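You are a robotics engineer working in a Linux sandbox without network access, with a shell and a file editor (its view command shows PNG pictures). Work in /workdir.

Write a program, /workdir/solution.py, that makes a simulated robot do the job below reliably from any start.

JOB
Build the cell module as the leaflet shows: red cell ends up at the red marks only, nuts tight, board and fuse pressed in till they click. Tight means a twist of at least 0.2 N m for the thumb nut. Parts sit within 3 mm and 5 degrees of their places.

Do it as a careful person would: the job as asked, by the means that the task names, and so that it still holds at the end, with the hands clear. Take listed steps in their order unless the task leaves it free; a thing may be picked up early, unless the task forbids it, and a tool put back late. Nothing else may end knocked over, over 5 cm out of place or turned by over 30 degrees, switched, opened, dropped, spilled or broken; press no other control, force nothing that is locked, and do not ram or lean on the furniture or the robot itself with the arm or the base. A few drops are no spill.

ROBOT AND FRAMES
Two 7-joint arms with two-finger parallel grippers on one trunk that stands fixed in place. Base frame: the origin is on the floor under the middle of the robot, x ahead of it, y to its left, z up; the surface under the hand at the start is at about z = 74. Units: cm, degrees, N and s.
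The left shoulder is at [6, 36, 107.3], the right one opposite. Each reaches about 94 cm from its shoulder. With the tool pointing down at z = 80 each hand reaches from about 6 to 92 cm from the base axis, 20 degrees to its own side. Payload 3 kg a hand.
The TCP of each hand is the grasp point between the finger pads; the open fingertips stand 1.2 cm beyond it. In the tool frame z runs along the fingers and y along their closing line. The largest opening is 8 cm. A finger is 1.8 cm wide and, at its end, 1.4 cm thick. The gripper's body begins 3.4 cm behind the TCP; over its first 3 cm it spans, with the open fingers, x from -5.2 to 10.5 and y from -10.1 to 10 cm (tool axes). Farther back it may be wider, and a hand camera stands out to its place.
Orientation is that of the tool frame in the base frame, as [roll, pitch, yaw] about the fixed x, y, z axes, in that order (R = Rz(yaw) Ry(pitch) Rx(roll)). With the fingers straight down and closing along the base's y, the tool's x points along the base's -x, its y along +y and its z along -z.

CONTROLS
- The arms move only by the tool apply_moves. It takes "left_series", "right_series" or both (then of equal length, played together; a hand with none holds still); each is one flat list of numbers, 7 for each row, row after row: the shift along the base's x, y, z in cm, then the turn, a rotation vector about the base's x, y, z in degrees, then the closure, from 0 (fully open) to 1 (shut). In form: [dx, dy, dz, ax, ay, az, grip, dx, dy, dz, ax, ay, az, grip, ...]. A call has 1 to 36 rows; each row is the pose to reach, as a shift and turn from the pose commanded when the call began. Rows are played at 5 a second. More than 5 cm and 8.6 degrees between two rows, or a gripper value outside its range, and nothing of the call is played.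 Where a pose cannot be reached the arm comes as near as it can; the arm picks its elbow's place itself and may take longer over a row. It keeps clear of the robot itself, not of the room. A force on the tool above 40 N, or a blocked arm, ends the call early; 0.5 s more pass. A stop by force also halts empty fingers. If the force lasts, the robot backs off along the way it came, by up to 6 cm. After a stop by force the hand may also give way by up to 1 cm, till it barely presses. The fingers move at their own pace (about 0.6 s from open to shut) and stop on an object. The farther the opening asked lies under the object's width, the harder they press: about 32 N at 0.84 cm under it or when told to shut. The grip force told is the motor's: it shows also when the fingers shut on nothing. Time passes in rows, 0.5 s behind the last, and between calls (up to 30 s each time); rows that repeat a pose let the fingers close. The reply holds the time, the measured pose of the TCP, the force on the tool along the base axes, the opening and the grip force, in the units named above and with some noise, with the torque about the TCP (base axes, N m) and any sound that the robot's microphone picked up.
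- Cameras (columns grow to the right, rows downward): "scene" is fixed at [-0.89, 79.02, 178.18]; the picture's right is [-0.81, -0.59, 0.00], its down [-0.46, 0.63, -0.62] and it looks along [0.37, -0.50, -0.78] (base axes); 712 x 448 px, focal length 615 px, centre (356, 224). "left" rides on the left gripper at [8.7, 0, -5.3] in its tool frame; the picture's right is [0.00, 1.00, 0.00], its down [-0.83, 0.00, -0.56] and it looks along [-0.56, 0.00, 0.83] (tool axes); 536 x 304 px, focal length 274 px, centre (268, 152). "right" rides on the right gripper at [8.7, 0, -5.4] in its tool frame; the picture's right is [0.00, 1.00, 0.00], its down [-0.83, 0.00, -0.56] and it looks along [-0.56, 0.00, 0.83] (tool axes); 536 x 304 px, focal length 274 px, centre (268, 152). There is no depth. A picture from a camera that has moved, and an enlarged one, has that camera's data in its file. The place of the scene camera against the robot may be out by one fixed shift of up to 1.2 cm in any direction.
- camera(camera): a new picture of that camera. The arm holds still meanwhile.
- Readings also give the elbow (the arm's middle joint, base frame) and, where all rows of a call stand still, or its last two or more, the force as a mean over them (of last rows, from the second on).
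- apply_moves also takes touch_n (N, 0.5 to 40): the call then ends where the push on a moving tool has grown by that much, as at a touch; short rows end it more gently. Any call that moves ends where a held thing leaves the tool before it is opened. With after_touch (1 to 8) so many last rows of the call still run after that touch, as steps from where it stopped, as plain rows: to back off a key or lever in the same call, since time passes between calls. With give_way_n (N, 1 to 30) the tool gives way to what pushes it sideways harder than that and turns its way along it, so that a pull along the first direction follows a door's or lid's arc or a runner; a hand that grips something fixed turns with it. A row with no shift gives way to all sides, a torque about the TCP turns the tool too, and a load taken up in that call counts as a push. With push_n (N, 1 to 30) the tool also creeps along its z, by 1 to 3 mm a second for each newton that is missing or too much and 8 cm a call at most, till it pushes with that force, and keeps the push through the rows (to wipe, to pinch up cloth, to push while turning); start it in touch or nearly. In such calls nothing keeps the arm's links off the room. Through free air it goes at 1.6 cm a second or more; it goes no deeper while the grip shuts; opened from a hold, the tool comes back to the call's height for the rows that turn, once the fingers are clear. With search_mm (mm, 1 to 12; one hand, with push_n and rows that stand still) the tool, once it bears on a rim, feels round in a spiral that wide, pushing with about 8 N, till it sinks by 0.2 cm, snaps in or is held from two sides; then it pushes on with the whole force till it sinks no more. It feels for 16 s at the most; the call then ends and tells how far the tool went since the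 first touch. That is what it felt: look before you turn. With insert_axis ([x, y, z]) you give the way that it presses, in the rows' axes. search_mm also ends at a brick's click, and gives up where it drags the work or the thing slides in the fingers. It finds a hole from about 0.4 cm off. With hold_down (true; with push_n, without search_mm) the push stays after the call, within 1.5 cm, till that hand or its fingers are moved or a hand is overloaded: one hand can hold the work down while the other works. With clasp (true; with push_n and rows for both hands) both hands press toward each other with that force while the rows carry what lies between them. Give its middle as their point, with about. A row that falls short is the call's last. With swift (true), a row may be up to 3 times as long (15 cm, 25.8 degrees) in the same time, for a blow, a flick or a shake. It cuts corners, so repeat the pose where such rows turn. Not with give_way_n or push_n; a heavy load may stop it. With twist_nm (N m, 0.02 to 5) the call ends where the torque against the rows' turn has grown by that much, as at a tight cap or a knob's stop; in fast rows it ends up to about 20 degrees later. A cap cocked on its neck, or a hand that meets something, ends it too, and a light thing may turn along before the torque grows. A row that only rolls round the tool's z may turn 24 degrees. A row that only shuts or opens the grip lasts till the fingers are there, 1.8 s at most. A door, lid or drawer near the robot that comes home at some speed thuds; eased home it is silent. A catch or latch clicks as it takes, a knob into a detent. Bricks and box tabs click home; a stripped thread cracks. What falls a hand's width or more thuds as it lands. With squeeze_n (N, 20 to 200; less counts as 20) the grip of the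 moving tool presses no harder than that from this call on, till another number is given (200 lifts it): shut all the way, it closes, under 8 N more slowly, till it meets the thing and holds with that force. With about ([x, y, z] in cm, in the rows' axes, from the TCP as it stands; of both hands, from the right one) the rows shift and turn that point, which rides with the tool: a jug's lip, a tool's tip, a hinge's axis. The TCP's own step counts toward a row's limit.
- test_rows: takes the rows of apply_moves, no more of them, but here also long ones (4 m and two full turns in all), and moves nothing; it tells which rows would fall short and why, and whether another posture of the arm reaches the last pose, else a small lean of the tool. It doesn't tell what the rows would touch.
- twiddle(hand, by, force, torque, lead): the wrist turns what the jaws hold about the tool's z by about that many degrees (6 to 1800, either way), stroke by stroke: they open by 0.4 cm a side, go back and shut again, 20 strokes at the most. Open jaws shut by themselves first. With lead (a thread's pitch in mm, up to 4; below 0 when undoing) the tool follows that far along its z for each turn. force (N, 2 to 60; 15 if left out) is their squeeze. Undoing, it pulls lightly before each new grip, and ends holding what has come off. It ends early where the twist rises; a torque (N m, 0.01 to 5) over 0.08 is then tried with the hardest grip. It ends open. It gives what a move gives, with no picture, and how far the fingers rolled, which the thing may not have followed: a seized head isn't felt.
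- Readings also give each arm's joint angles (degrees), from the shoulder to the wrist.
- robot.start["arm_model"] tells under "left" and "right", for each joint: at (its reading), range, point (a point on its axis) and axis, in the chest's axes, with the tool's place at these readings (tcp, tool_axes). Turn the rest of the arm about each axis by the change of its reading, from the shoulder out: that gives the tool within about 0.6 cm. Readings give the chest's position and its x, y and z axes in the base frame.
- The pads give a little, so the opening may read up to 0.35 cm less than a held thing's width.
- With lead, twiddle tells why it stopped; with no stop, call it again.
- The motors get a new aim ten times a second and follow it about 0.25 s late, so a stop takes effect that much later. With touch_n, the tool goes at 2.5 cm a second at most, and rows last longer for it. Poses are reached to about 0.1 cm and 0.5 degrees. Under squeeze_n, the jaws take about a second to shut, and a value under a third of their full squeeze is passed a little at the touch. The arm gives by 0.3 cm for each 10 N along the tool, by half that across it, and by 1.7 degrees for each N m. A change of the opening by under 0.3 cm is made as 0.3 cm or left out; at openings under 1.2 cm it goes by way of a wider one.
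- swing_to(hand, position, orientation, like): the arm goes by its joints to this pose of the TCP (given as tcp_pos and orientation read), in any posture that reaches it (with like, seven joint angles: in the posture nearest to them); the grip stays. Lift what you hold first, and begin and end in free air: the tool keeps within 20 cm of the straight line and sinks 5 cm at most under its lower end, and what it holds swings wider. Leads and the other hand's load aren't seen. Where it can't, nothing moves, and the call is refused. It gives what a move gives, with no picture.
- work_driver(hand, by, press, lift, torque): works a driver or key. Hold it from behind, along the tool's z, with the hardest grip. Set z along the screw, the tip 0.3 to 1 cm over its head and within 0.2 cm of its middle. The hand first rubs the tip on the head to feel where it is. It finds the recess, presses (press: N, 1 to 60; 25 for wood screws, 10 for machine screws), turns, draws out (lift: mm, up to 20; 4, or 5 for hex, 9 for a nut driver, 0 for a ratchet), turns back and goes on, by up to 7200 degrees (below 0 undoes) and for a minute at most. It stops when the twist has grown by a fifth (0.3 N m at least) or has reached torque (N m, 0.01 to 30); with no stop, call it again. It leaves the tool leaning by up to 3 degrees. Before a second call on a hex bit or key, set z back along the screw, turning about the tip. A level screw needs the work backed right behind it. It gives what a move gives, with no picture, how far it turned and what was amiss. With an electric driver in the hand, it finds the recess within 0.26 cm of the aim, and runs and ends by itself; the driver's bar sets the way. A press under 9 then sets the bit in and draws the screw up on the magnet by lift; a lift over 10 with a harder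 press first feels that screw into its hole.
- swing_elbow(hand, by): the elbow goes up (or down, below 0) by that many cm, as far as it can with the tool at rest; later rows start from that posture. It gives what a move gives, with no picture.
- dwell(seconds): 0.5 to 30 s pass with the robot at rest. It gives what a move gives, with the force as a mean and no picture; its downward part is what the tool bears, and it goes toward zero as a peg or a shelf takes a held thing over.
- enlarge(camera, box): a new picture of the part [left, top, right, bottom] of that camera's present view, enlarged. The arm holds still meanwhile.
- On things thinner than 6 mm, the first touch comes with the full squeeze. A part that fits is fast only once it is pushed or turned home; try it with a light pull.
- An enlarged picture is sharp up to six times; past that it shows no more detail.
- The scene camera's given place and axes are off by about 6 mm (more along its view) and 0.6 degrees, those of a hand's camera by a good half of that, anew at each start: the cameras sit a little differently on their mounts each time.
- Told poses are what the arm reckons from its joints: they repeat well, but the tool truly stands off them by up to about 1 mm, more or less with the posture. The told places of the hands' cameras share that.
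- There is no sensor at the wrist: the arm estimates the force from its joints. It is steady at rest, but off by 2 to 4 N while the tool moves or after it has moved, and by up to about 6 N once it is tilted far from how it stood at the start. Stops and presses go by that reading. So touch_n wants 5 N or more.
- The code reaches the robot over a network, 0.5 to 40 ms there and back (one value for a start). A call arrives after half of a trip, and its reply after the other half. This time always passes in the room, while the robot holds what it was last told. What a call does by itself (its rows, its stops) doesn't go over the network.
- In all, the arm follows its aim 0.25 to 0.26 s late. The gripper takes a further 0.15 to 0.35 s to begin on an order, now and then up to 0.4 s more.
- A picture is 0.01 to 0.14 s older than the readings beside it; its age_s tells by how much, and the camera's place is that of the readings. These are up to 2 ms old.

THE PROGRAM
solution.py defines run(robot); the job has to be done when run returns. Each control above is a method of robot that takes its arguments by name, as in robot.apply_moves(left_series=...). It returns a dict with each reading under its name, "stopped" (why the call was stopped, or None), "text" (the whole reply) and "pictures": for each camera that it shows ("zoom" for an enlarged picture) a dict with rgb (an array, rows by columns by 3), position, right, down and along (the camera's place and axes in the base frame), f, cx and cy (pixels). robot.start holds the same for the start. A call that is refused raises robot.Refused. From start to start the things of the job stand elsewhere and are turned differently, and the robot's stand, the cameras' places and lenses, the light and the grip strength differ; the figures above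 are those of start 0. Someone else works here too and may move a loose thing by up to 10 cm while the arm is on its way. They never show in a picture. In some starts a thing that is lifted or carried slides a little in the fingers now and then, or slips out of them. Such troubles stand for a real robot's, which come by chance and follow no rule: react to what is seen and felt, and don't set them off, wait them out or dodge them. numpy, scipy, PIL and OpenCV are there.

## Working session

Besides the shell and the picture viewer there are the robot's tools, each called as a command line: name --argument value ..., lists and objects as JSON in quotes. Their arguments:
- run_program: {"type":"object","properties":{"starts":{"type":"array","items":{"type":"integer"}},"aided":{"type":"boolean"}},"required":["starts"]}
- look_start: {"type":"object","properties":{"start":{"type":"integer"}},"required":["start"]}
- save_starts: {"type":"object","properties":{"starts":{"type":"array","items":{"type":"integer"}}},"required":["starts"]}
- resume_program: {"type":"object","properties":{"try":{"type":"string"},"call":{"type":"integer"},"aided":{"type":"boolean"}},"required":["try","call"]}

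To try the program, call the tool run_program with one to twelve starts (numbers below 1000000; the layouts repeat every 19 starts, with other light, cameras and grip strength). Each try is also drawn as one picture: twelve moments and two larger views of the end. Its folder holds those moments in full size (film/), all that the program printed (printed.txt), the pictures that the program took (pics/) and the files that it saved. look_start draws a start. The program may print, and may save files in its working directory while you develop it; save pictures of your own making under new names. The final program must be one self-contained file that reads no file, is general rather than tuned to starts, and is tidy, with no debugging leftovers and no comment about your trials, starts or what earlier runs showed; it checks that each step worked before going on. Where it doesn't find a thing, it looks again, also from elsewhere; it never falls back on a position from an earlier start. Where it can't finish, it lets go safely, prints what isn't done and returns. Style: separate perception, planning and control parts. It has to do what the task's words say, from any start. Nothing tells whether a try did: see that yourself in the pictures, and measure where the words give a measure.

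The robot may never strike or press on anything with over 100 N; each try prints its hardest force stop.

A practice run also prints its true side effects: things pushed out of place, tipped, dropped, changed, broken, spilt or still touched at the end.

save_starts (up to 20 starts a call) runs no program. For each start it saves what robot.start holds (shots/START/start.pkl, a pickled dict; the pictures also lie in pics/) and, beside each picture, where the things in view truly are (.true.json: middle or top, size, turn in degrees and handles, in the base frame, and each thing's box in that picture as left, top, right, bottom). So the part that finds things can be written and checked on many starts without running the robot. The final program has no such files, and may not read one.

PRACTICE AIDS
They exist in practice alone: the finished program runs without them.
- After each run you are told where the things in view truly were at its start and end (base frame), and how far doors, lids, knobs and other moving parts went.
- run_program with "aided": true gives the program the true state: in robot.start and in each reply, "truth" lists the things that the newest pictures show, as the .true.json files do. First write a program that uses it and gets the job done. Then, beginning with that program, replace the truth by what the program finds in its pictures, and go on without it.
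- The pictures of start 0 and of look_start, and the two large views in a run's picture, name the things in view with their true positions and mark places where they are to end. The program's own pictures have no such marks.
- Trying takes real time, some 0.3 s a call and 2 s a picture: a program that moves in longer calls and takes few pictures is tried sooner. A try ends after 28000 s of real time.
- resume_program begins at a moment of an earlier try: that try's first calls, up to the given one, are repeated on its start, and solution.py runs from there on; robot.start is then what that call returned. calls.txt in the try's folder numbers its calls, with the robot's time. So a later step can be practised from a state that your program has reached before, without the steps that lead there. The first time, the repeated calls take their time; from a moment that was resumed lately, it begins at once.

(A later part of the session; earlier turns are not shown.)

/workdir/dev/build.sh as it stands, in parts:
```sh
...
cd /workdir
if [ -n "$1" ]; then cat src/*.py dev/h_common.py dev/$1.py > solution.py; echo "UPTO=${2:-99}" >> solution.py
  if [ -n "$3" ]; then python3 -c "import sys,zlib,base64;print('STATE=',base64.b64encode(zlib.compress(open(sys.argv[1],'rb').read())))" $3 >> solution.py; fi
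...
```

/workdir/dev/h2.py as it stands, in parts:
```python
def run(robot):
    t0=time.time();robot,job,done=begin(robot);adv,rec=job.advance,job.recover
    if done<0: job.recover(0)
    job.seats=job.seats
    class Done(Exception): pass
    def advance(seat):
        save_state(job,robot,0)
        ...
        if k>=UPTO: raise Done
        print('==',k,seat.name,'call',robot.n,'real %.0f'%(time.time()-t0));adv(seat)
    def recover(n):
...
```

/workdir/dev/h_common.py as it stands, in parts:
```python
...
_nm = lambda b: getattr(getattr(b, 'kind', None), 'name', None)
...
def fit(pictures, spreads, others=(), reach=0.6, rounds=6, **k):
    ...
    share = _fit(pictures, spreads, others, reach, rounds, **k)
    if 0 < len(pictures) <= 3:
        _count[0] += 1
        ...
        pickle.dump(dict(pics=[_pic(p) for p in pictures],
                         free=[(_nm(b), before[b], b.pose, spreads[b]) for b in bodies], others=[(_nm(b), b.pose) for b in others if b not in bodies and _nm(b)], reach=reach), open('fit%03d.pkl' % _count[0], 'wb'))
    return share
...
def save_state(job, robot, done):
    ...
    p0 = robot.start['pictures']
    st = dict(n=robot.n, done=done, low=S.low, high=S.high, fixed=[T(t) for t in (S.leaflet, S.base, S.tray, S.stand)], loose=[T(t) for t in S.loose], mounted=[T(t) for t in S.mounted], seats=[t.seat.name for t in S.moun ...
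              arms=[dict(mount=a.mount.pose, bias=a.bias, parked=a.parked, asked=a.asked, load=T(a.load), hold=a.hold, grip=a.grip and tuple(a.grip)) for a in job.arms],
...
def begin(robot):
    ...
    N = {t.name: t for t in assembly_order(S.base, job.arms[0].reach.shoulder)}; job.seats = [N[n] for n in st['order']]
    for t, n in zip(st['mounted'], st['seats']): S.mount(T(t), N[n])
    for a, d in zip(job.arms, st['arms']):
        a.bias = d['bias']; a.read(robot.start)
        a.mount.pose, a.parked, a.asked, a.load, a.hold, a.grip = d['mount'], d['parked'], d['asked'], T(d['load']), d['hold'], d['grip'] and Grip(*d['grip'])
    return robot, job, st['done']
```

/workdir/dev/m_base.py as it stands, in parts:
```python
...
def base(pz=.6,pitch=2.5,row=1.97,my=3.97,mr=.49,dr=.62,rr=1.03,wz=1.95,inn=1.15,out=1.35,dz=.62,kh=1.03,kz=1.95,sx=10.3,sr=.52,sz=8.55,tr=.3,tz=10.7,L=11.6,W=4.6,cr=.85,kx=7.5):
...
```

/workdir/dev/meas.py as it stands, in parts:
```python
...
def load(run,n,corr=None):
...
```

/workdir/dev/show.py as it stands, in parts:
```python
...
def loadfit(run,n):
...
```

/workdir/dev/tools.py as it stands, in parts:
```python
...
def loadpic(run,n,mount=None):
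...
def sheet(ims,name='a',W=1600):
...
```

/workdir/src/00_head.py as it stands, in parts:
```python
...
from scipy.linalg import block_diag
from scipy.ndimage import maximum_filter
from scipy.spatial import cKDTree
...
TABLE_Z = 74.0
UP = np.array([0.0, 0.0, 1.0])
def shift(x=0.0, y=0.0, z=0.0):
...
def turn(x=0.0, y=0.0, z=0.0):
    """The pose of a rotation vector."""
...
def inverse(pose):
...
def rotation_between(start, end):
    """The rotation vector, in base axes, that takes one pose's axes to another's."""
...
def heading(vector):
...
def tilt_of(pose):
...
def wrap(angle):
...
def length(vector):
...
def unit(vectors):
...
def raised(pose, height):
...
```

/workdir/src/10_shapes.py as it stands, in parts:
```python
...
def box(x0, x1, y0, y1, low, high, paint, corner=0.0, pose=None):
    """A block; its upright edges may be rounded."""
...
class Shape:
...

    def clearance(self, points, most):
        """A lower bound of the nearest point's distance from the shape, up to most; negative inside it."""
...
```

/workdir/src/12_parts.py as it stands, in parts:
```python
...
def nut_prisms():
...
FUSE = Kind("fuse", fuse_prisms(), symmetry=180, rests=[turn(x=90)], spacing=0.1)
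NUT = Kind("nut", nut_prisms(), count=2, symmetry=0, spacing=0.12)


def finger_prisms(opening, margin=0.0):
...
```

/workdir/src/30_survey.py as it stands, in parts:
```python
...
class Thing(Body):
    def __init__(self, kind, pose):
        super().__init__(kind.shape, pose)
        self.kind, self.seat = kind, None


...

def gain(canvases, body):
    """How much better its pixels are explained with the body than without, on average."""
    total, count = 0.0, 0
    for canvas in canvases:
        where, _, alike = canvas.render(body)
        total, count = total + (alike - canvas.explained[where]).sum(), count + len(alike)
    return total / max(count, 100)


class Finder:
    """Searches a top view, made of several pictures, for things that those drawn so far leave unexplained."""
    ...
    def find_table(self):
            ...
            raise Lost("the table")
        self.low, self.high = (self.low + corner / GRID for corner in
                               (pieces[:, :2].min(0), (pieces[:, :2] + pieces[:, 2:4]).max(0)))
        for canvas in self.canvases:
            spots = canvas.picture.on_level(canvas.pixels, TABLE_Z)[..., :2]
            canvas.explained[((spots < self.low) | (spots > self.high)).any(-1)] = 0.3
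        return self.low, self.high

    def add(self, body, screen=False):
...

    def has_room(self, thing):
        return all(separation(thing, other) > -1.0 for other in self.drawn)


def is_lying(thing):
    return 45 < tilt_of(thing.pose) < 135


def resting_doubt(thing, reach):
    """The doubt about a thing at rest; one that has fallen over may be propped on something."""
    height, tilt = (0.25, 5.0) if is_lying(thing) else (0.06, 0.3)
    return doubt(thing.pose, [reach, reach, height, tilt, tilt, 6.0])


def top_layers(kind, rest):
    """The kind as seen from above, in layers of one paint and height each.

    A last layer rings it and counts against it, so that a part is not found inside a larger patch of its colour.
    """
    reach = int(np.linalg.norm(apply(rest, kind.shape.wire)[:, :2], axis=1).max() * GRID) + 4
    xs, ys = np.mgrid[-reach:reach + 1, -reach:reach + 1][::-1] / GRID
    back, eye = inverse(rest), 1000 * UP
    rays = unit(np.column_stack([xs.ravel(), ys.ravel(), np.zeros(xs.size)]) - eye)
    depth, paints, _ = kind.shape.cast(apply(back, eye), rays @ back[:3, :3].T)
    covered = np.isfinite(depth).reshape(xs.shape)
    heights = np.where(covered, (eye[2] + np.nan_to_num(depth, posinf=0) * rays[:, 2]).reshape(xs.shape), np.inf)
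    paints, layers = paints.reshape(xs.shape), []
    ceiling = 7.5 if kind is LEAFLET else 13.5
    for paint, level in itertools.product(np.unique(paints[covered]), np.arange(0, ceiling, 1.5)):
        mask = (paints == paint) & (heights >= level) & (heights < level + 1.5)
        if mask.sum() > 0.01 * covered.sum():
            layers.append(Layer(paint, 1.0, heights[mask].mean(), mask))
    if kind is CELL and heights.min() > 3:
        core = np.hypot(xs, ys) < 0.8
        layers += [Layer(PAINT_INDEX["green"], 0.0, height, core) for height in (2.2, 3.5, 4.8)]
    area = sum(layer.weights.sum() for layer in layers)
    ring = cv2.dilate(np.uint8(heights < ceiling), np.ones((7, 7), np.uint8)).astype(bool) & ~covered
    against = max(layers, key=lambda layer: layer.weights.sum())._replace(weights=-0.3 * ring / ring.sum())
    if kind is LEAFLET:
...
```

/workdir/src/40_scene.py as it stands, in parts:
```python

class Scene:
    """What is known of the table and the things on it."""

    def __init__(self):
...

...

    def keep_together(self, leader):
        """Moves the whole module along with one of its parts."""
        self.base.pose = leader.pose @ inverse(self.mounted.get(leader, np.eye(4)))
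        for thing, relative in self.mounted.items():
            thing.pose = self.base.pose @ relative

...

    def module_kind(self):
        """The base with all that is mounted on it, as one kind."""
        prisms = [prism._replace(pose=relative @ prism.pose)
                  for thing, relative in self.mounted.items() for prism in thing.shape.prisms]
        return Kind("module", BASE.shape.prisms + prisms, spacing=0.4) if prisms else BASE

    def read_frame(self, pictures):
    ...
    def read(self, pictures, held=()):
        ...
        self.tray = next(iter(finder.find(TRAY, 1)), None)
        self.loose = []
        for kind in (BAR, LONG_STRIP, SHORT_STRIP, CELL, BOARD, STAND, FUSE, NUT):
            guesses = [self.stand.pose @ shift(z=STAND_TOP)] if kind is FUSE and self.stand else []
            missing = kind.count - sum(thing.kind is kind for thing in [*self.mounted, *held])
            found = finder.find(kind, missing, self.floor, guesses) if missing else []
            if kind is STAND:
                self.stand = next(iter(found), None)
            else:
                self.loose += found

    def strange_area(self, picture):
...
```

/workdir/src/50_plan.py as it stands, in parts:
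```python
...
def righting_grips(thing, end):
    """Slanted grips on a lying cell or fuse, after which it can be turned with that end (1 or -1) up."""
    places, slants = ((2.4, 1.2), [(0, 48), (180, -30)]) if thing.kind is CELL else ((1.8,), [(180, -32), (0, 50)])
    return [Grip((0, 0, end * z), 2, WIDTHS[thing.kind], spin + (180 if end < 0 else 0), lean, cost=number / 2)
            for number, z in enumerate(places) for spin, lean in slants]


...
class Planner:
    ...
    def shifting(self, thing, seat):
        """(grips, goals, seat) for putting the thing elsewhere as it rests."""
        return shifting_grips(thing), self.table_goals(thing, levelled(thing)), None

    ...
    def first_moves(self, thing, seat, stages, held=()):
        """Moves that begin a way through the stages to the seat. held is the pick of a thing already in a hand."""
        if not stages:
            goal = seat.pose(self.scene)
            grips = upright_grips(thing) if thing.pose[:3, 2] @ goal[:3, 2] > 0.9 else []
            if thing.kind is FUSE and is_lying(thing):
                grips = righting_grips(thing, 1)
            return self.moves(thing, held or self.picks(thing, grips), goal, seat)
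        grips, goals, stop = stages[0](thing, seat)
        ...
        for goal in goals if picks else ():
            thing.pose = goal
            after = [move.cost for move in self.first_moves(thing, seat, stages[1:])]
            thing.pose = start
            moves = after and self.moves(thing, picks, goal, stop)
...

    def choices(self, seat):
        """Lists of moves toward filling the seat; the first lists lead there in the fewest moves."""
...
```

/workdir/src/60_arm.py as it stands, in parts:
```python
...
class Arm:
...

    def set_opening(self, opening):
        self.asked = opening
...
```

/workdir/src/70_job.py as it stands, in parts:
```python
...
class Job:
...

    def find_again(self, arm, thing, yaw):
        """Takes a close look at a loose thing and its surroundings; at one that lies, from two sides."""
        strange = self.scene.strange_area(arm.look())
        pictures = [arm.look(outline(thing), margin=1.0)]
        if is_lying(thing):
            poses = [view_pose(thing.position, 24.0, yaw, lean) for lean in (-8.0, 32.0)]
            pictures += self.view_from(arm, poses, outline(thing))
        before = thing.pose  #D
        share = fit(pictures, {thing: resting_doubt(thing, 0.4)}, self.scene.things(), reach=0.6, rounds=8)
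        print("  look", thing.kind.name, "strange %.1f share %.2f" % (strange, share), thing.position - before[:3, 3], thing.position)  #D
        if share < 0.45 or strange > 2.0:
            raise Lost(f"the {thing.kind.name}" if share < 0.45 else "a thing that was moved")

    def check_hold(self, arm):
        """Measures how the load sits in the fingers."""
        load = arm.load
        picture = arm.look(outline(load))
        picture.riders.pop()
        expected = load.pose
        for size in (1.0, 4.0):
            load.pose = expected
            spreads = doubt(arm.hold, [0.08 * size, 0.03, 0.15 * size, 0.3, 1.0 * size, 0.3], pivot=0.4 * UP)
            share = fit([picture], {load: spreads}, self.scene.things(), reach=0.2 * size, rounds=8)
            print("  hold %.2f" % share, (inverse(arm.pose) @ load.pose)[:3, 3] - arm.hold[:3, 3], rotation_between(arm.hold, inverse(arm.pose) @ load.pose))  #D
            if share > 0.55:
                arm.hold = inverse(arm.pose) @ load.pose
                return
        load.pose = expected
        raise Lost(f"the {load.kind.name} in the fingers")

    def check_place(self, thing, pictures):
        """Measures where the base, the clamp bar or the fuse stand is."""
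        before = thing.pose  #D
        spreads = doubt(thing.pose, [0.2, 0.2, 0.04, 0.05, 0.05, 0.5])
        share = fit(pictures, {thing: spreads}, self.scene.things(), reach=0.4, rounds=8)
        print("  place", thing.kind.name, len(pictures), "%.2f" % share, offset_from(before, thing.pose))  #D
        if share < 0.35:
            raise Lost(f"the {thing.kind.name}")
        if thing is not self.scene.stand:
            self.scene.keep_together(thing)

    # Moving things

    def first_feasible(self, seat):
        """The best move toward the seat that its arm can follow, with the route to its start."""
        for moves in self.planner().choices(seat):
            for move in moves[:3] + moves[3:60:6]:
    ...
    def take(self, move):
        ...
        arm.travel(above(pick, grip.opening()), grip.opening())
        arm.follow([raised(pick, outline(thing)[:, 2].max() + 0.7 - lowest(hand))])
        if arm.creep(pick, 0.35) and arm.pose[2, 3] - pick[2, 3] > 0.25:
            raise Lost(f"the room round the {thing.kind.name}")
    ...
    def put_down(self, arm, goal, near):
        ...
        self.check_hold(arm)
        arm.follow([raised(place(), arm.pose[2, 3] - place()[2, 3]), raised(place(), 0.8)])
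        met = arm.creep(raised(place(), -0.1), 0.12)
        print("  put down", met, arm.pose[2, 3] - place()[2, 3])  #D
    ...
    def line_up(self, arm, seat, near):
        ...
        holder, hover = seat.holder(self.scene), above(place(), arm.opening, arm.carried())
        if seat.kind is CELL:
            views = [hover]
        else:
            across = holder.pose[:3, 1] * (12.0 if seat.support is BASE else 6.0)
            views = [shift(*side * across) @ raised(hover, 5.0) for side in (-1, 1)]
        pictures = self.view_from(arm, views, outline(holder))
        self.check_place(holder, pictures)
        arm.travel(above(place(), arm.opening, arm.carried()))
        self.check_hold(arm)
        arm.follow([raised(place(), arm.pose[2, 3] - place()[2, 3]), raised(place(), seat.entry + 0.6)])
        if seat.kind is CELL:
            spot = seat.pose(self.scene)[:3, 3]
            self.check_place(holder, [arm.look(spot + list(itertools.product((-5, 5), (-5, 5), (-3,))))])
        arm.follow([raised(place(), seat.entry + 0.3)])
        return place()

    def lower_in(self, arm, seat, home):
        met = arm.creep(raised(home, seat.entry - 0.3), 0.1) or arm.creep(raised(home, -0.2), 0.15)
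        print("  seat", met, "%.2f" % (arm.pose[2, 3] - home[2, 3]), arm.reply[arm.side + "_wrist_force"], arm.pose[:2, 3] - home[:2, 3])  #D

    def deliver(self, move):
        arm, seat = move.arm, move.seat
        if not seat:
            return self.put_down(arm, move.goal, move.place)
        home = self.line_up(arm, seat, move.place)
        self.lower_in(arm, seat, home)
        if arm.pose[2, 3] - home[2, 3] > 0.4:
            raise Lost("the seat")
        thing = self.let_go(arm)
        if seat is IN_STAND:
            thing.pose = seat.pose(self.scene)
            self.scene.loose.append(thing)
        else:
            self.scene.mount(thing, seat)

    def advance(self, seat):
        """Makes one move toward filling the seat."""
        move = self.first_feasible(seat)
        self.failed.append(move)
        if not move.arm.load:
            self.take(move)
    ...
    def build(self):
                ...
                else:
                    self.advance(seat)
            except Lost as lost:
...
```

View /workdir/v/a.png

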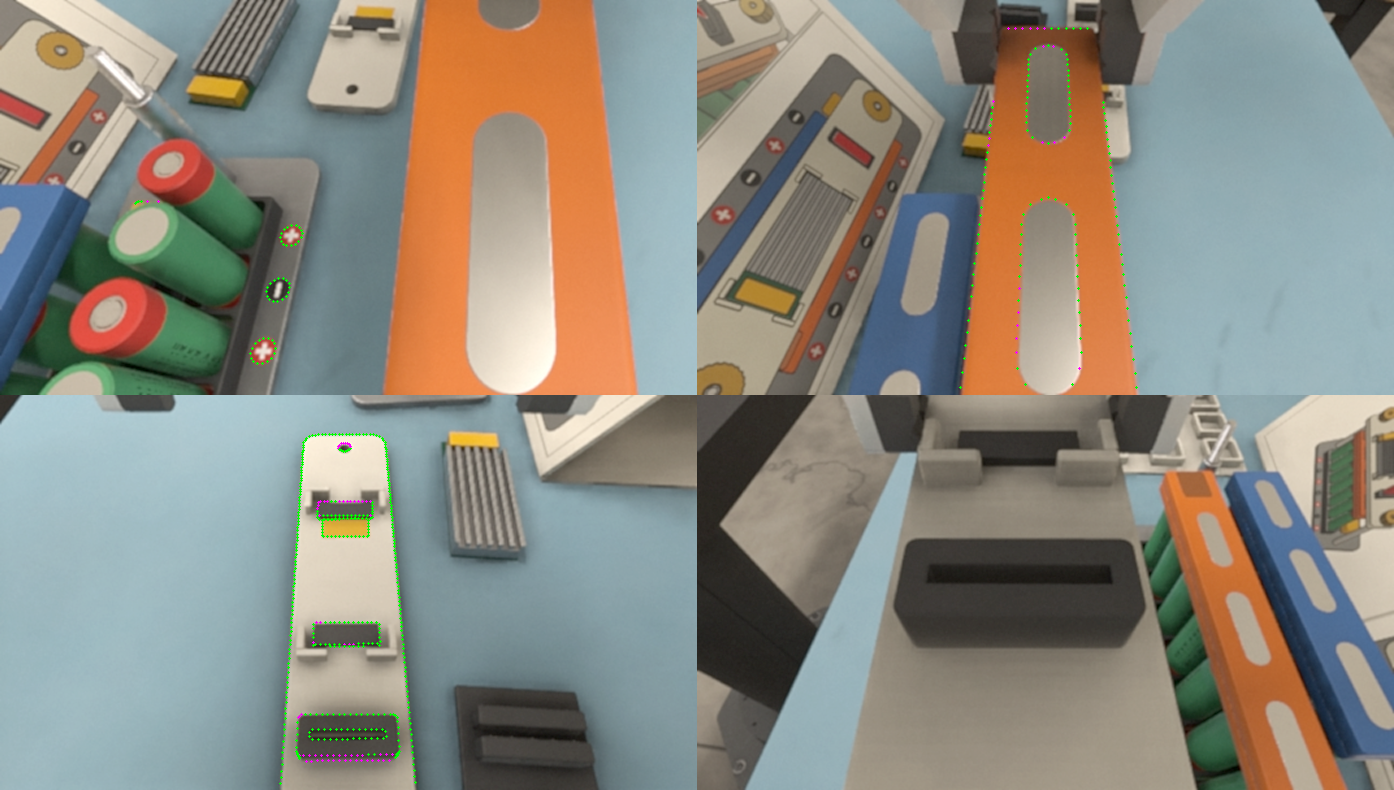

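```bash
cd /workdir; python3 - <<'E'
p='src/10_shapes.py'; s=open(p).read()
s=s.replace('''    def clearance(self, points, most):''','''    @functools.cached_property
    def skin(self):
        """Some hundred points spread evenly over the outside, with their paints and normals."""
        random, found = np.random.default_rng(0), []
        middle, size = (self.low + self.high) / 2, length(self.high - self.low) / 2
        for eye in middle + 20 * size * unit(random.normal(size=(100, 3))):
            rays = unit(middle + random.uniform(-size, size, (100, 3)) - eye)
            depth, paint, normal = self.cast(eye, rays)
            hit = np.isfinite(depth)
            found.append((eye + depth[hit, None] * rays[hit], paint[hit], normal[hit]))
        points, paints, normals = (np.concatenate(column) for column in zip(*found))
        chosen = random.permutation(len(points))[:240]
        return points[chosen], paints[chosen], normals[chosen]

    def clearance(self, points, most):''')
open(p,'w').write(s)
p='src/00_head.py'; s=open(p).read()
s=s.replace("from scipy.ndimage import maximum_filter","from scipy.ndimage import gaussian_filter, maximum_filter")
open(p,'w').write(s)

p='src/30_survey.py'; s=open(p).read()
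s=s.replace('''

def gain(canvases, body):
    """How much better its pixels are explained with the body than without, on average."""
    total, count = 0.0, 0
    for canvas in canvases:
        where, _, alike = canvas.render(body)
        total, count = total + (alike - canvas.explained[where]).sum(), count + len(alike)
    return total / max(count, 100)
''','''
    def rewards(self, paints):
        """For each pixel, how much better each of the paints would explain it."""
        return np.dstack([likeness(self.colours, paint, 0.7) - self.explained for paint in paints])

    def sight(self, points):
        """The rows and columns of points, and whether the camera would see them there."""
        pixels = self.picture.project(points)
        columns, rows = np.moveaxis(np.clip(pixels / self.stride, 0, np.array(self.depth.shape[::-1]) - 1).astype(int), -1, 0)
        near = np.square(points - self.eye).sum(-1) < np.square(self.depth[rows, columns] + 0.2)
        return rows, columns, near & self.picture.shows(pixels)


def gain(canvases, body, mean=True):
    """How much better its pixels are explained with the body than without."""
    total, count = 0.0, 0
    for canvas in canvases:
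        where, _, alike = canvas.render(body)
        total, count = total + (alike - canvas.explained[where]).sum(), count + len(alike)
    return total / max(count, 100) if mean else total


def hunt(canvases, body, spreads, count=1200):
    """The pose that explains the pictures best, of many drawn ever more closely round the best so far."""
    random, (points, paints, normals) = np.random.default_rng(0), body.shape.skin
    used, layer = np.unique(paints, return_inverse=True)
    rewards, poses = [canvas.rewards(used) for canvas in canvases], body.pose[None]
    for scale in 0.65 ** np.arange(9):
        steps = scale * random.multivariate_normal(np.zeros(6), spreads, count)
        changes = np.tile(np.eye(4), (count, 1, 1))
        changes[:, :3, :3], changes[:, :3, 3] = Rotation.from_rotvec(steps[:, 3:], degrees=True).as_matrix(), steps[:, :3]
        poses = np.vstack([poses, poses[np.arange(count) % len(poses)] @ changes])
        axes = poses[:, :3, :3].transpose(0, 2, 1)
        spots, facing, scores = points @ axes + poses[:, None, :3, 3], normals @ axes, 0.0
        for canvas, reward in zip(canvases, rewards):
            (rows, columns, seen), back = canvas.sight(spots), canvas.eye - spots
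            area = np.maximum((back * facing).sum(-1), 0) / np.square(back).sum(-1) ** 1.5 * canvas.picture.focal ** 2
            worth = reward[rows, columns, layer]
            scores = scores + (seen * area * np.maximum(worth, (1.1 - scale) * worth)).sum(1)
        poses = poses[np.argsort(-scores)[:40]]
    return poses[0]
''')
s=s.replace('''    def has_room(self, thing):
        return all(separation(thing, other) > -1.0 for other in self.drawn)
''','''    def has_room(self, thing):
        return all(separation(thing, other) > -1.0 for other in self.drawn)

    def hot_spots(self, kind, most):
        """The points over the table where the pictures agree best on an unexplained patch of the kind's colours."""
        paints, counts = np.unique(kind.shape.skin[1], return_counts=True)
        axes = [np.arange(low, high) for low, high in zip([*self.low, TABLE_Z + 0.5], [*self.high, TABLE_Z + 13])]
        points, scores = np.stack(np.meshgrid(*axes, indexing="ij"), -1), 0.0
        for canvas in self.canvases:
            rows, columns, seen = canvas.sight(points)
            reward = canvas.rewards(paints[counts > 0.15 * counts.sum()]).max(-1)
            scores = scores + seen * np.maximum(reward, 0.3 * reward)[rows, columns]
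        scores = gaussian_filter(scores, 0.7)
        peaks = (scores == maximum_filter(scores, 5)) & (scores > 0.1)
        return points[peaks][np.argsort(-scores[peaks])][:most]

    def best_near(self, thing, shift_doubt, turn_doubt):
        """The thing at whatever pose near its own fits best, whichever way up."""
        pose = hunt(self.canvases, thing, np.diag(np.square([shift_doubt] * 3 + [turn_doubt] * 3)))
        middle = shift(*(thing.shape.low + thing.shape.high) / 2)
        flips = [turn(y=180)] if not thing.kind.symmetry else [turn(x=180), turn(y=180), turn(z=180)]
        rivals = [Thing(thing.kind, pose @ middle @ flip @ inverse(middle)) for flip in (np.eye(4), *flips)]
        for rival in rivals:
            fit(self.pictures, {rival: [0.3, 0.3, 0.3, 5.0, 5.0, 5.0]}, self.drawn, reach=0.4, rounds=6)
        return max(rivals, key=lambda rival: gain(self.canvases, rival, mean=False))

    def find_astray(self, kind, guesses):
        """A thing that may have fallen anywhere and lie anyhow, or None. guesses are doubtful finds of it."""
        rivals = [self.best_near(Thing(kind, shift(*spot)), 0.8 + kind.shape.radius / 4, 100.0) for spot in self.hot_spots(kind, 2)]
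        scores = {thing: gain(self.canvases, thing, mean=False) * (1.15 if thing in guesses else 1.0)
                  for thing in [*rivals, *guesses] if gain(self.canvases, thing) > LEAST_GAIN}
        thing = max(scores, key=scores.get, default=None)
        print("   astray", kind.name, [(t in guesses, np.round(t.position, 1), round(tilt_of(t.pose)), round(v), round(agreement(self.pictures, [t], self.drawn), 2)) for t, v in scores.items()])  #D
        if thing:
            thing.astray = thing not in guesses
            self.add(thing)
        return thing
''')
s=s.replace("self.kind, self.seat = kind, None","self.kind, self.seat, self.astray = kind, None, False")
s=s.replace('''    """The doubt about a thing at rest; one that has fallen over may be propped on something."""
    height, tilt = (0.25, 5.0) if is_lying(thing) else (0.06, 0.3)''','''    """The doubt about a thing at rest; one that has fallen may be propped on something."""
    height, tilt = (0.25, 5.0) if is_lying(thing) or thing.astray else (0.06, 0.3)''')
open(p,'w').write(s)

p='src/40_scene.py'; s=open(p).read()
s=s.replace('''        self.loose = []
        for kind in (BAR''','''        before, self.loose = self.loose, []
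        for kind in (BAR''')
s=s.replace('''            missing = kind.count - sum(thing.kind is kind for thing in [*self.mounted, *held])
            found = finder.find(kind, missing, self.floor, guesses) if missing else []
            if kind is STAND:
                self.stand = next(iter(found), None)
            else:
                self.loose += found
''','''            guesses += [thing.pose for thing in before if thing.kind is kind and not thing.astray]
            found = finder.find(kind, self.missing(kind, held), self.floor, guesses) if self.missing(kind, held) else []
            if kind is STAND:
                self.stand = next(iter(found), None)
            else:
                self.loose += found
        print("   shares", np.array([agreement(pictures, [thing], self.things()) for thing in self.loose]))  #D
        doubtful = [thing for thing in self.loose if agreement(pictures, [thing], self.things()) < 0.55]
        self.loose = [thing for thing in self.loose if thing not in doubtful]
        finder = self.finder(pictures)
        for kind in PARTS:
            for _ in range(self.missing(kind, held)):
                thing = finder.find_astray(kind, [thing for thing in doubtful if thing.kind is kind and thing not in self.loose])
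                self.loose += [thing] if thing else []

    def missing(self, kind, held):
        return kind.count - sum(thing.kind is kind for thing in [*self.mounted, *self.loose, *held])

    def finder(self, pictures, *without):
        """A search in which the known things are already drawn."""
        finder = Finder(pictures)
        finder.narrow(self.low, self.high)
        for thing in self.things(*without):
            finder.add(thing, screen=thing is self.leaflet)
        return finder
''')
open(p,'w').write(s)
p='src/30_survey.py'; s=open(p).read()
s=s.replace('''        self.low, self.high = (self.low + corner / GRID for corner in
                               (pieces[:, :2].min(0), (pieces[:, :2] + pieces[:, 2:4]).max(0)))
        for canvas in self.canvases:
            spots = canvas.picture.on_level(canvas.pixels, TABLE_Z)[..., :2]
            canvas.explained[((spots < self.low) | (spots > self.high)).any(-1)] = 0.3
        return self.low, self.high
''','''        self.narrow(*(self.low + corner / GRID for corner in (pieces[:, :2].min(0), (pieces[:, :2] + pieces[:, 2:4]).max(0))))
        return self.low, self.high

    def narrow(self, low, high):
        self.low, self.high = low, high
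        for canvas in self.canvases:
            spots = canvas.picture.on_level(canvas.pixels, TABLE_Z)[..., :2]
            canvas.explained[((spots < low) | (spots > high)).any(-1)] = 0.3
''')
open(p,'w').write(s)
p='src/12_parts.py'; s=open(p).read()
s=s.replace('''NUT = Kind("nut", nut_prisms(), count=2, symmetry=0, spacing=0.12)
''','''NUT = Kind("nut", nut_prisms(), count=2, symmetry=0, spacing=0.12)
PARTS = (BAR, LONG_STRIP, SHORT_STRIP, CELL, BOARD, FUSE, NUT)
''')
open(p,'w').write(s)
E
cat >> dev/tools.py <<'E'
KINDS={k.name:k for k in list(globals().values()) if isinstance(k,Kind)}
def loadstate(run,n):
    st=pickle.load(open(glob.glob(f'/workdir/runs/{run}*/state{n:04d}.pkl')[0],'rb'));S=Scene();T=lambda t:t and Thing(KINDS[t[0]],t[1])
    S.set_table(st['low'],st['high']);S.leaflet,S.base,S.tray,S.stand=map(T,st['fixed']);S.loose=list(map(T,st['loose']))
    N={t.name:t for t in assembly_order(S.base,np.array([6,36,107.]))}
    for t,n in zip(st['mounted'],st['seats']): S.mount(T(t),N[n])
    return S,st,[N[n] for n in st['order']]
def runpics(run,st,nums):
    out=[]
    for n in nums:
        f=glob.glob(f'/workdir/runs/{run}*/pics/{n:03d}_*.png')[0];a=st['arms'][int('right' in f)];m=Mount();m.pose=a['mount']
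        p=loadpic(run,n,m);p.told=shift(*-a['bias'])@p.told;p.riders=[Body(finger_shape(8.),p.told@inverse(CAMERA))];out.append(p)
    return out
E
ls runs/020_start7/pics/*.png | sed 's/.*\///' | tail -28 | tr '\n' ' '
cat > /tmp/a.py <<'E'
exec(open('/workdir/dev/tools.py').read())
fs=[int(f.split('/')[-1][:3]) for f in sorted(glob.glob('/workdir/runs/020_start7/pics/*.png'))]
for nums in ([n for n in fs if 190<n<220],[n for n in fs if 220<n<240]):
    S,st,_=loadstate('020_start7',165);pics=runpics('020_start7',st,nums);t=time.time();S.read(pics);print(nums,time.time()-t)
    print([(t.kind.name,*np.round(t.position,1).tolist(),round(tilt_of(t.pose))) for t in S.loose])
E
python3 /tmp/a.py
```

```text
154_zoom.png 164_zoom.png 167_zoom.png 170_zoom.png 180_left.png 181_zoom.png 198_left.png 202_left.png 205_left.png 210_right.png 213_right.png 217_right.png 226_left.png 229_left.png 235_right.png 238_right.png 245_left.png 246_zoom.png 256_zoom.png 259_zoom.png 268_left.png 272_left.png 275_left.png 280_right.png 283_right.png 286_right.png 293_zoom.png 296_zoom.png    shares [0.957 0.72  0.725 0.836 0.823 0.957 0.972 0.866 0.825 0.77  0.744 0.262 0.872 0.975 0.783 0.754]
   astray cell [(False, array([61.1,  2.4, 79.7]), 22, 1722, np.float64(0.79)), (True, array([61.3,  3.1, 77.5]), 180, 454, np.float64(0.26))]
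[198, 202, 205, 210, 213, 217] 19.72415781021118
[('clamp bar', 62.5, -31.4, 74.1, 0), ('long strip', 45.7, -31.0, 74.0, 0), ('short strip', 52.3, -27.9, 74.0, 0), ('cell', 66.9, 35.0, 77.9, 0), ('cell', 62.2, 30.6, 78.0, 0), ('cell', 45.3, 28.4, 77.5, 0), ('cell', 58.9, 16.1, 77.6, 0), ('cell', 61.9, 34.6, 77.9, 180), ('cell', 52.6, 25.8, 77.9, 180), ('cell', 57.3, 30.2, 77.9, 180), ('cell', 57.6, 26.2, 77.9, 180), ('board', 70.0, -21.9, 74.0, 0), ('fuse', 83.1, -25.6, 74.4, 93), ('nut', 50.6, 1.0, 74.0, 0), ('nut', 48.4, -5.9, 74.0, 0), ('cell', 61.1, 2.4, 79.7, 22)]
   shares [0.956 0.955 0.595 0.88  0.794 0.957 0.974 0.821 0.732 0.861 0.882 0.34  0.889 0.969 0.763 0.579]
   astray cell [(False, array([61.1,  2.4, 79.7]), 21, 999, np.float64(0.76)), (True, array([61.6,  0.6, 75. ]), 87, 319, np.float64(0.34))]
[226, 229, 235, 238] 15.996752738952637
[('clamp bar', 62.4, -31.4, 74.1, 0), ('long strip', 45.7, -31.0, 74.0, 0), ('short strip', 52.3, -27.9, 74.0, 0), ('cell', 66.9, 35.0, 77.9, 0), ('cell', 62.2, 30.6, 77.9, 0), ('cell', 45.3, 28.4, 77.5, 0), ('cell', 58.9, 16.1, 77.6, 0), ('cell', 57.6, 26.2, 77.9, 180), ('cell', 57.3, 30.2, 77.9, 180), ('cell', 61.9, 34.6, 77.9, 180), ('cell', 52.6, 25.8, 77.9, 180), ('board', 69.9, -21.9, 74.0, 0), ('fuse', 83.1, -25.6, 74.5, 93), ('nut', 50.6, 1.1, 74.0, 0), ('nut', 48.4, -5.8, 74.0, 0), ('cell', 61.1, 2.4, 79.7, 21)]
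```

```bash
cd /workdir; python3 - <<'E'
p='src/30_survey.py'; s=open(p).read()
s=s.replace('''    return 45 < tilt_of(thing.pose) < 135
''','''    """Whether a thing has fallen over; a cell that leans counts, too."""
    return abs(tilt_of(thing.pose) - 90) < (78 if thing.kind is CELL else 45)
''')
open(p,'w').write(s)

p='src/40_scene.py'; s=open(p).read()
s=s.replace('''    def keep_together(self, leader):
        """Moves the whole module along with one of its parts."""
        self.base.pose = leader.pose @ inverse(self.mounted.get(leader, np.eye(4)))
''','''    def unmount(self, thing):
        del self.mounted[thing]
        thing.seat = None
        self.loose.append(thing)

    def in_the_way(self):
        """The loose things that reach into the room over the seats."""
        room = Body(OVER_SEATS, self.base.pose)
        return [thing for thing in self.loose if separation(thing, room) < 0]

    def keep_together(self, leader):
        """Moves the whole module along with one of its parts."""
        self.base.pose = leader.pose @ inverse(self.mounted.get(leader, np.eye(4)))
''')
s=s.replace('''    def module_kind(self):
        """The base with all that is mounted on it, as one kind."""
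        prisms = [prism._replace(pose=relative @ prism.pose)
                  for thing, relative in self.mounted.items() for prism in thing.shape.prisms]
        return Kind("module", BASE.shape.prisms + prisms, spacing=0.4) if prisms else BASE
''','''    def module_kind(self, vague=()):
        """The base with all that is mounted on it, as one kind. The edges of the vague kinds are left out."""
        prisms = [prism._replace(pose=relative @ prism.pose, sharp=prism.sharp and thing.kind not in vague)
                  for thing, relative in self.mounted.items() for prism in thing.shape.prisms]
        return Kind("module", BASE.shape.prisms + prisms, spacing=0.25) if prisms else BASE
''')
s=s.replace('''

class Scene:''','''
OVER_SEATS = Shape([box(-11.3, 11.3, -3.3, 3.3, 1.5, 14.0, "unknown")])


class Scene:''')
open(p,'w').write(s)

p='src/50_plan.py'; s=open(p).read()
s=s.replace('''    places, slants = ((2.4, 1.2), [(0, 48), (180, -30)]) if thing.kind is CELL else ((1.8,), [(180, -32), (0, 50)])
    return [Grip((0, 0, end * z), 2, WIDTHS[thing.kind], spin + (180 if end < 0 else 0), lean, cost=number / 2)
            for number, z in enumerate(places) for spin, lean in slants]
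''','''    tilt = np.degrees(np.arccos(end * thing.pose[2, 2]))
    places, most = ((2.4, 1.2), (48, 30)) if thing.kind is CELL else ((1.8,), (50, 32))
    if thing.kind is CELL and tilt < 60:
        places = (CELL_LENGTH / 2 - 0.15, *places)
    return [Grip((0, 0, end * z), 2, WIDTHS[thing.kind], spin + (180 if end < 0 else 0), sense * min(tilt, lean), cost=number / 2)
            for number, z in enumerate(places) for spin, sense, lean in zip((0, 180), (1, -1), most)]
''')
s=s.replace('''        """(grips, goals, seat) for putting the thing elsewhere as it rests."""
        return shifting''','''        """(grips, goals, seat) for putting the thing elsewhere as it rests; a cell with the wrong end up is laid down."""
        if thing.kind is CELL and seat and thing.pose[2, 2] * seat.relative[2, 2] < 0 and not is_lying(thing):
            grips = [grip._replace(point=np.multiply(grip.point, 0.7), lean=-42) for grip in upright_grips(thing)]
            return grips, self.table_goals(thing, CELL.rests[2]), None
        return shifting''')
s=s.replace('''        if not stages:
            goal = seat.pose(self.scene)
            grips = upright_grips(thing) if thing.pose[:3, 2] @ goal[:3, 2] > 0.9 else []
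            if thing.kind is FUSE and is_lying(thing):
                grips = righting_grips(thing, 1)
''','''        if not stages:
            goal = seat.pose(self.scene)
            grips = upright_grips(thing) if thing.pose[:3, 2] @ goal[:3, 2] > 0.9 else []
            if thing.kind in (CELL, FUSE) and is_lying(thing):
                grips = righting_grips(thing, np.sign(goal[2, 2]))
''')
s=s.replace('''            after = [move.cost for move in self.first_moves(thing, seat, stages[1:])]
''','''            after = [move.cost for move in self.first_moves(thing, seat, stages[1:])] if seat else [0.0]
''')
i=s.index("    def choices(self, seat):")
s=s[:i]+'''    def ways(self, things, seat, held=()):
        """Lists of moves that take one of the things toward the seat; the first lists get there in the fewest moves."""
        for stages in ((), (self.righting,), (self.shifting,), (self.shifting, self.righting)):
            for group in (things[:3], things[3:]):
                yield [move for thing in group for move in self.first_moves(thing, seat, stages, held)]

    def clearing(self, things, held=()):
        """Moves that only put one of the things on a free part of the table."""
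        yield [move for thing in things for move in self.first_moves(thing, None, (self.shifting,), held)]

    def choices(self, seat, start_over=False):
        """Lists of moves toward filling the seat, the best first. What lies in the way is dealt with before."""
        goal, blocking = seat.pose(self.scene), self.scene.in_the_way()
        things = sorted((thing for thing in self.scene.loose if thing.kind is seat.kind),
                        key=lambda thing: length(thing.position - goal[:3, 3]))
        fitting = [thing for thing in things if thing.pose[:3, 2] @ goal[:3, 2] > -0.9]
        held = [Pick(0.0, arm, arm.grip, arm.pose, arm.hold) for arm in self.arms if arm.load]
        if held:
            load = held[0].arm.load
            going_on = load.kind is seat.kind and not start_over and not blocking
            lists = [self.ways([load] if going_on else [], seat, held), self.clearing([load], held)]
        else:
            lists = [self.ways([thing for thing in fitting if blocking == [thing]], seat), self.clearing(blocking),
                     self.ways(fitting or things, seat)]
        return (sorted(moves, key=lambda move: move.cost) for moves in itertools.chain(*lists) if moves)
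'''
open(p,'w').write(s)

p='src/60_arm.py'; s=open(p).read()
s=s.replace('''    def set_opening(self, opening):''','''    def descend(self, goal):
        """Goes over the goal and down to it, and stops at anything that is unexpectedly there."""
        over = raised(goal, max(0.0, self.pose[2, 3] - goal[2, 3]))
        if length(offset_from(self.pose, over) / [1, 1, 1, 5, 5, 5]) > 0.15:
            self.follow([over])
        if self.play(self.reach.line(self.pose, goal, 0.5, 2.0), touch_n=TOUCH + 3):
            raise Lost(f"what the {self.side} hand met on its way down")

    def feel(self, push, radius=None):
        """Pushes straight down; with a radius, feels round for a hole first."""
        search = {"search_mm": 10 * radius} if radius else {}
        self.play([self.pose] * 5, push_n=push, insert_axis=[0.0, 0.0, -1.0], **search)
        print("   feel", self.reply["text"][:400])  #D

    def set_opening(self, opening):''')
open(p,'w').write(s)

p='src/70_job.py'; s=open(p).read()
i=s.index("    def find_again("); j=s.index("    # Moving things")
s=s[:i]+'''    def find_again(self, arm, thing, yaw):
        """Takes a close look at a loose thing and its surroundings; at one that has fallen, from more sides."""
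        strange = self.scene.strange_area(arm.look())
        pictures = [arm.look(outline(thing), margin=1.0)]
        if is_lying(thing) or thing.astray:
            poses = [view_pose(thing.position, 24.0, yaw + spin, lean) for spin, lean in ((-20, -8.0), (20, 32.0))]
            pictures += self.view_from(arm, poses, outline(thing))
        before = thing.pose  #D
        share = fit(pictures, {thing: resting_doubt(thing, 0.4)}, self.scene.things(), reach=0.6, rounds=8)
        if share < 0.45 and len(pictures) > 1:
            thing.pose = self.scene.finder(pictures, thing).best_near(thing, 0.7, 15.0).pose
            share = agreement(pictures, [thing], self.scene.things())
        print("  look", thing.kind.name, len(pictures), "strange %.1f share %.2f" % (strange, share), thing.position - before[:3, 3], thing.position, "%.0f" % tilt_of(thing.pose))  #D
        if share < 0.45 or strange > 2.0:
            raise Lost(f"the {thing.kind.name}" if share < 0.45 else "a thing that was moved")

    def check_hold(self, arm):
        """Measures how the load sits in the fingers, between which it may have slid or swung."""
        load, expected = arm.load, arm.load.pose
        for size in (1.0, 10.0):
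            picture = arm.look(outline(load), margin=0.3 + 0.2 * size)
            picture.riders.pop()
            spreads = doubt(arm.hold, [0.08, 0.03, 0.15, 0.3, 1.5, 0.3], pivot=0.4 * UP)
            if size > 1:
                wide = doubt(arm.hold, [0.6, 0.03, 1.2, 0.5, 12.0, 0.5], pivot=0.4 * UP)
                load.pose = hunt(self.scene.finder([picture]).canvases, load, wide)
            share = fit([picture], {load: spreads}, self.scene.things(), reach=0.2, rounds=8)
            print("  hold %.2f" % share, (inverse(arm.pose) @ load.pose)[:3, 3] - arm.hold[:3, 3], rotation_between(arm.hold, inverse(arm.pose) @ load.pose))  #D
            if share > 0.55:
                arm.hold = inverse(arm.pose) @ load.pose
                return
        load.pose = expected
        raise Lost(f"the {load.kind.name} in the fingers")

    def check_place(self, holder, pictures):
        """Measures where the module, the clamp bar on it or the fuse stand is."""
        scene, target, parts = self.scene, holder, [holder]
        if holder is scene.base:
            target, parts = Thing(scene.module_kind(vague=[CELL]), holder.pose), [holder, *scene.mounted]
        spreads = doubt(holder.pose, [0.2, 0.2, 0.04, 0.05, 0.05, 0.5])
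        before = holder.pose  #D
        share = fit(pictures, {target: spreads}, scene.things(*parts), reach=0.4, rounds=8)
        print("  place", holder.kind.name, len(pictures), "%.2f" % share, offset_from(before, target.pose))  #D
        if share < 0.45:
            raise Lost(f"the {holder.kind.name}")
        holder.pose = target.pose
        if holder is not scene.stand:
            scene.keep_together(holder)

    def side_views(self, arm, point, distance):
        """Two pictures of the module from its long side that faces the robot."""
        across = wrap(2 * heading(self.scene.base.pose[:3, 1])) / 2
        poses = [view_pose(point, distance, across + spin, 8.0) for spin in (-25, 25)]
        return self.view_from(arm, poses, np.vstack([outline(self.scene.base)]))

    def inspect(self, arm, thing):
        """Measures how a part that was just mounted sits, and takes it for loose if it is not in its seat."""
        scene, spreads = self.scene, {}
        if thing.kind is CELL:
            pictures = [arm.look(outline(thing))]
        else:
            pictures = self.side_views(arm, scene.base.position + 6 * UP, 24.0)
            spreads = {part: doubt(part.pose, [0.1, 0.1, 0.05, 0.3, 0.3, 0.5])
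                       for part in [scene.base, *scene.mounted] if part.kind is not CELL}
        spreads[thing] = doubt(thing.pose, [0.15, 0.15, 0.1, 1.0, 1.0, 1.0])
        fit(pictures, spreads, scene.things(), reach=0.4, rounds=8)
        scene.mounted = {part: inverse(scene.base.pose) @ part.pose for part in scene.mounted}
        share, error = agreement(pictures, [thing], scene.things()), offset_from(thing.seat.pose(scene), thing.pose)
        print("  inspect", len(pictures), "%.2f" % share, error)  #D
        if share < 0.4 or length(error[:3]) > 0.3 or length(error[3:5]) > 3.5:
            scene.unmount(thing)
            raise Lost(f"the {thing.kind.name}, which is not in its seat")

'''+s[j:]
s=s.replace('''    def first_feasible(self, seat):''','''    def first_feasible(self, seat, start_over):''').replace("self.planner().choices(seat)","self.planner().choices(seat, start_over)")
s=s.replace('''        arm.follow([raised(pick, outline(thing)[:, 2].max() + 0.7 - lowest(hand))])
''','''        arm.descend(raised(pick, outline(thing)[:, 2].max() + 0.5 - lowest(hand)))
''')
s=s.replace('''        arm.follow([raised(place(), arm.pose[2, 3] - place()[2, 3]), raised(place(), 0.8)])
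''','''        arm.descend(raised(place(), 0.8))
''')
s=s.replace('''        thing.pose = goal
        self.scene.loose''','''        thing.pose, thing.astray = goal, False
        self.scene.loose''')
i=s.index("        if seat.kind is CELL:\n            views = [hover]"); j=s.index("    def advance(")
s=s[:i]+'''        views = [hover]
        if seat.kind is not CELL:
            across = holder.pose[:3, 1] * (12.0 if seat.support is BASE else 6.0)
            views = [shift(*side * across) @ raised(hover, 3.0) for side in (-1, 1)]
        self.check_place(holder, self.view_from(arm, views, outline(holder)))
        arm.travel(above(place(), arm.opening, arm.carried()))
        self.check_hold(arm)
        arm.descend(raised(place(), seat.entry + 0.6))
        if seat.kind is CELL:
            spot = seat.pose(self.scene)[:3, 3]
            self.check_place(holder, [arm.look(spot + list(itertools.product((-5, 5), (-5, 5), (-3,))))])
        arm.follow([raised(place(), seat.entry + 0.3)])
        return place()

    def lower_in(self, arm, seat, home):
        """Lowers the load into its seat, and feels for the way in if it bears on a rim. Gives how high it stays."""
        met = arm.creep(raised(home, seat.entry - 0.3), 0.1) or arm.creep(raised(home, -0.2), 0.15)
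        print("  seat", met, "%.2f" % (arm.pose[2, 3] - home[2, 3]), arm.reply[arm.side + "_wrist_force"], arm.pose[:2, 3] - home[:2, 3])  #D
        if arm.pose[2, 3] - home[2, 3] > 0.4 and seat.support is BASE:
            arm.feel(10.0, radius=0.3)
            print("  felt", "%.2f" % (arm.pose[2, 3] - home[2, 3]), arm.reply[arm.side + "_wrist_force"], arm.pose[:2, 3] - home[:2, 3])  #D
        return arm.pose[2, 3] - home[2, 3]

    def deliver(self, move):
        arm, seat = move.arm, move.seat
        if not seat:
            return self.put_down(arm, move.goal, move.place)
        home = self.line_up(arm, seat, move.place)
        if self.lower_in(arm, seat, home) > 0.4:
            raise Lost(f"the seat of the {seat.name}")
        thing = self.let_go(arm)
        if seat is IN_STAND:
            thing.pose = seat.pose(self.scene)
            self.scene.loose.append(thing)
        else:
            self.scene.mount(thing, seat)
            self.inspect(arm, thing)

'''+s[j:]
s=s.replace("    def advance(self, seat):","    def advance(self, seat, start_over):").replace("self.first_feasible(seat)","self.first_feasible(seat, start_over)").replace("self.advance(seat)","self.advance(seat, start_over=setbacks > 1)")
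open(p,'w').write(s)
p='dev/h2.py'; s=open(p).read()
s=s.replace("def advance(seat):","def advance(seat,**kw):").replace("adv(seat)","adv(seat,**kw)")
s=s.replace("    if done<0: job.recover(0)\n    job.seats=job.seats\n","    if done<0: job.recover(0)\n    if 'PRE' in globals(): PRE(job)\n")
open(p,'w').write(s)
p='dev/h_common.py'; s=open(p).read()
s=s.replace("    for t, n in zip(st['mounted'], st['seats']): S.mount(T(t), N[n])\n","""    for t, n in zip(st['mounted'], st['seats']):
        x = T(t); S.mount(x, N[n])
        if st.get('measured'): x.pose = t[1]; S.mounted[x] = inverse(S.base.pose) @ t[1]
""").replace("st = dict(n=robot.n,","st = dict(measured=1, n=robot.n,")
s=s.replace("free=[(_nm(b), before[b], b.pose, spreads[b]) for b in bodies]","free=[(_nm(b).replace('module', 'base'), before[b], b.pose, spreads[b]) for b in bodies]")
s=s.replace("    if 0 < len(pictures) <= 3:","    if 0 < len(pictures) <= 3 and rounds > 6 or k:")
open(p,'w').write(s)
E
dev/build.sh h2 16 runs/020_start9/state0437.pkl
```

```text
UNDEFINED PRE in run 1982
2001 solution.py
```

resume_program --try "020_start9" --call 437 --aided true

```text
start 9: the program ran to its end; ended at 649 s after 92 calls; force stops 0; side effects: none; picture: runs/021_start9/film.png
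truly, at the start (base frame, cm): battery base middle [60.4, -12.4, 79.4], turned -82.0 degrees; battery cell middle [53.6, 27.3, 77.5], turned 33.0 degrees; battery cell middle [49.0, 10.9, 77.9], turned 142.0 degrees; battery cell middle [63.9, 12.3, 77.9], turned -171.0 degrees; battery cell middle [53.6, 15.3, 77.9], turned -124.0 degrees; battery cell middle [46.1, 31.9, 77.5], turned 157.0 degrees; battery cell middle [59.3, 7.8, 77.9], turned -30.0 degrees; battery cell middle [54.3, 7.3, 77.9], turned 17.0 degrees; battery cell middle [59.6, 31.1, 77.5], turned 133.0 degrees; battery cell middle [49.4, 6.9, 77.9], turned 111.0 degrees; battery cell middle [64.3, 8.3, 77.9], turned 158.0 degrees; battery cell middle [54.0, 11.3, 77.9], turned -155.0 degrees; battery cell middle [48.6, 14.8, 77.9], turned -108.0 degrees; battery cell middle [58.2, 19.8, 77.9], turned -61.0 degrees; long contact strip middle [42.2, -22.9, 74.7], turned 98.0 degrees; short contact strip middle [46.5, -41.0, 74.7], turned 131.0 degrees
truly, at the end (base frame, cm): battery base middle [60.4, -12.4, 79.4], turned -82.0 degrees; battery cell middle [57.5, -5.2, 78.2], turned -20.0 degrees; battery cell middle [58.4, -12.7, 78.2], turned 135.0 degrees; battery cell middle [59.5, -20.1, 78.2], turned 167.0 degrees; battery cell middle [62.3, -12.2, 78.2], turned -146.0 degrees; battery cell middle [59.1, -17.6, 78.2], turned -51.0 degrees; battery cell middle [58.1, -10.2, 78.2], turned 10.0 degrees; battery cell middle [62.6, -14.5, 78.2], turned 95.0 degrees; battery cell middle [61.4, -4.8, 78.2], turned 121.0 degrees; battery cell middle [57.7, -7.7, 78.2], turned -161.0 degrees; battery cell middle [58.8, -15.1, 78.2], turned -130.0 degrees; battery cell middle [63.0, -17.1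, 78.2], turned -83.0 degrees; long contact strip middle [58.5, -12.7, 81.8], turned -82.0 degrees; short contact strip middle [62.2, -10.9, 81.8], turned 98.0 degrees; clamp bar middle [60.5, -12.4, 83.6], turned -82.0 degrees; thumb nut middle [46.4, 1.2, 74.7], turned -75.0 degrees
== 13 blue strip call 437 real 0
  [1]  look short strip 1 strange 0.0 share 0.55 [ 0.06 -0.09  0.03] [ 46.61 -40.95  74.04] 0
  gripped right 2.69 [0.  0.  1.8] (0, 2.7, 0, 0.0, 0.0, 0.0, 0.0, 0.0) [-0.09  0.04 -0.05]
  [2]  place base 1 0.93 [ 0.09  0.03  0.   -0.   -0.    0.08]
  [3]  hold 0.86 [0.06 0.01 0.01] [-0.04  0.05  0.02]
  seat False 0.04 [-2.4, -1.2, 5.9] [0.   0.03]
  [4]  inspect 2 0.81 [-0.01 -0.05 -0.01  0.73 -0.07 -0.25]
== 14 orange strip call 468 real 21
  [5]  look long strip 1 strange 0.0 share 0.84 [-0.04 -0.01  0.02] [ 42.21 -22.89  74.02] 0
  gripped right 2.69 [7.7 0.  1.8] (0, 2.7, 0, 0.0, 0.0, 0.0, 0.0, 1.925) [-0.05 -0.06 -0.03]
  [6]  place base 1 0.91 [-0.05 -0.03  0.   -0.   -0.    0.12]
  [7]  hold 1.00 [0.04 0.01 0.4 ] [-0.05 -2.65  0.09]
  seat False -0.04 [-1.8, 2.0, 4.4] [0.04 0.03]
  [8]  inspect 2 0.55 [ 0.01 -0.04  0.01  0.88  0.08  0.09]
== 15 clamp bar call 499 real 41
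  [9]  look clamp bar 1 strange 0.0 share 0.87 [-0.   -0.07  0.05] [ 57.78 -38.95  74.2 ] 0
  gripped right 4.76 [0.  0.  1.3] (0, 4.8, 180, 0.0, 0.0, 0.0, 0.0, 0.0) [-0.   -0.04 -0.02]
  [10]  place base 1 0.81 [ 0.09  0.01 -0.01 -0.   -0.    0.  ]
  [11]  hold 0.75 [-0.03  0.01  0.14] [ 0.04 -0.93  0.1 ]
   call 521 apply_moves STOP stopped in row 15 (right hand): touch | sound None
  seat True 0.04 [-2.2, 0.5, 0.2] [0.04 0.04]
  [12]  inspect 2 0.74 [-0.02  0.02  0.07  1.1   0.01 -0.11]
END call 529 ['first nut']
```

```bash
cd /workdir; cat > /tmp/a.py <<'E'
import sys;sys.argv=['x'];__name__='x'
exec(open('/workdir/dev/show.py').read())
ims=[]
for n,k in ((8,0),(12,1)):
    pics,free,oth,d=loadfit('021',n)
    ims.append(draw(pics[k],free,oth,sc=2.6,crop=True))
sheet(ims,W=1400)
E
python3 /tmp/a.py
```

```text
(no output)
```

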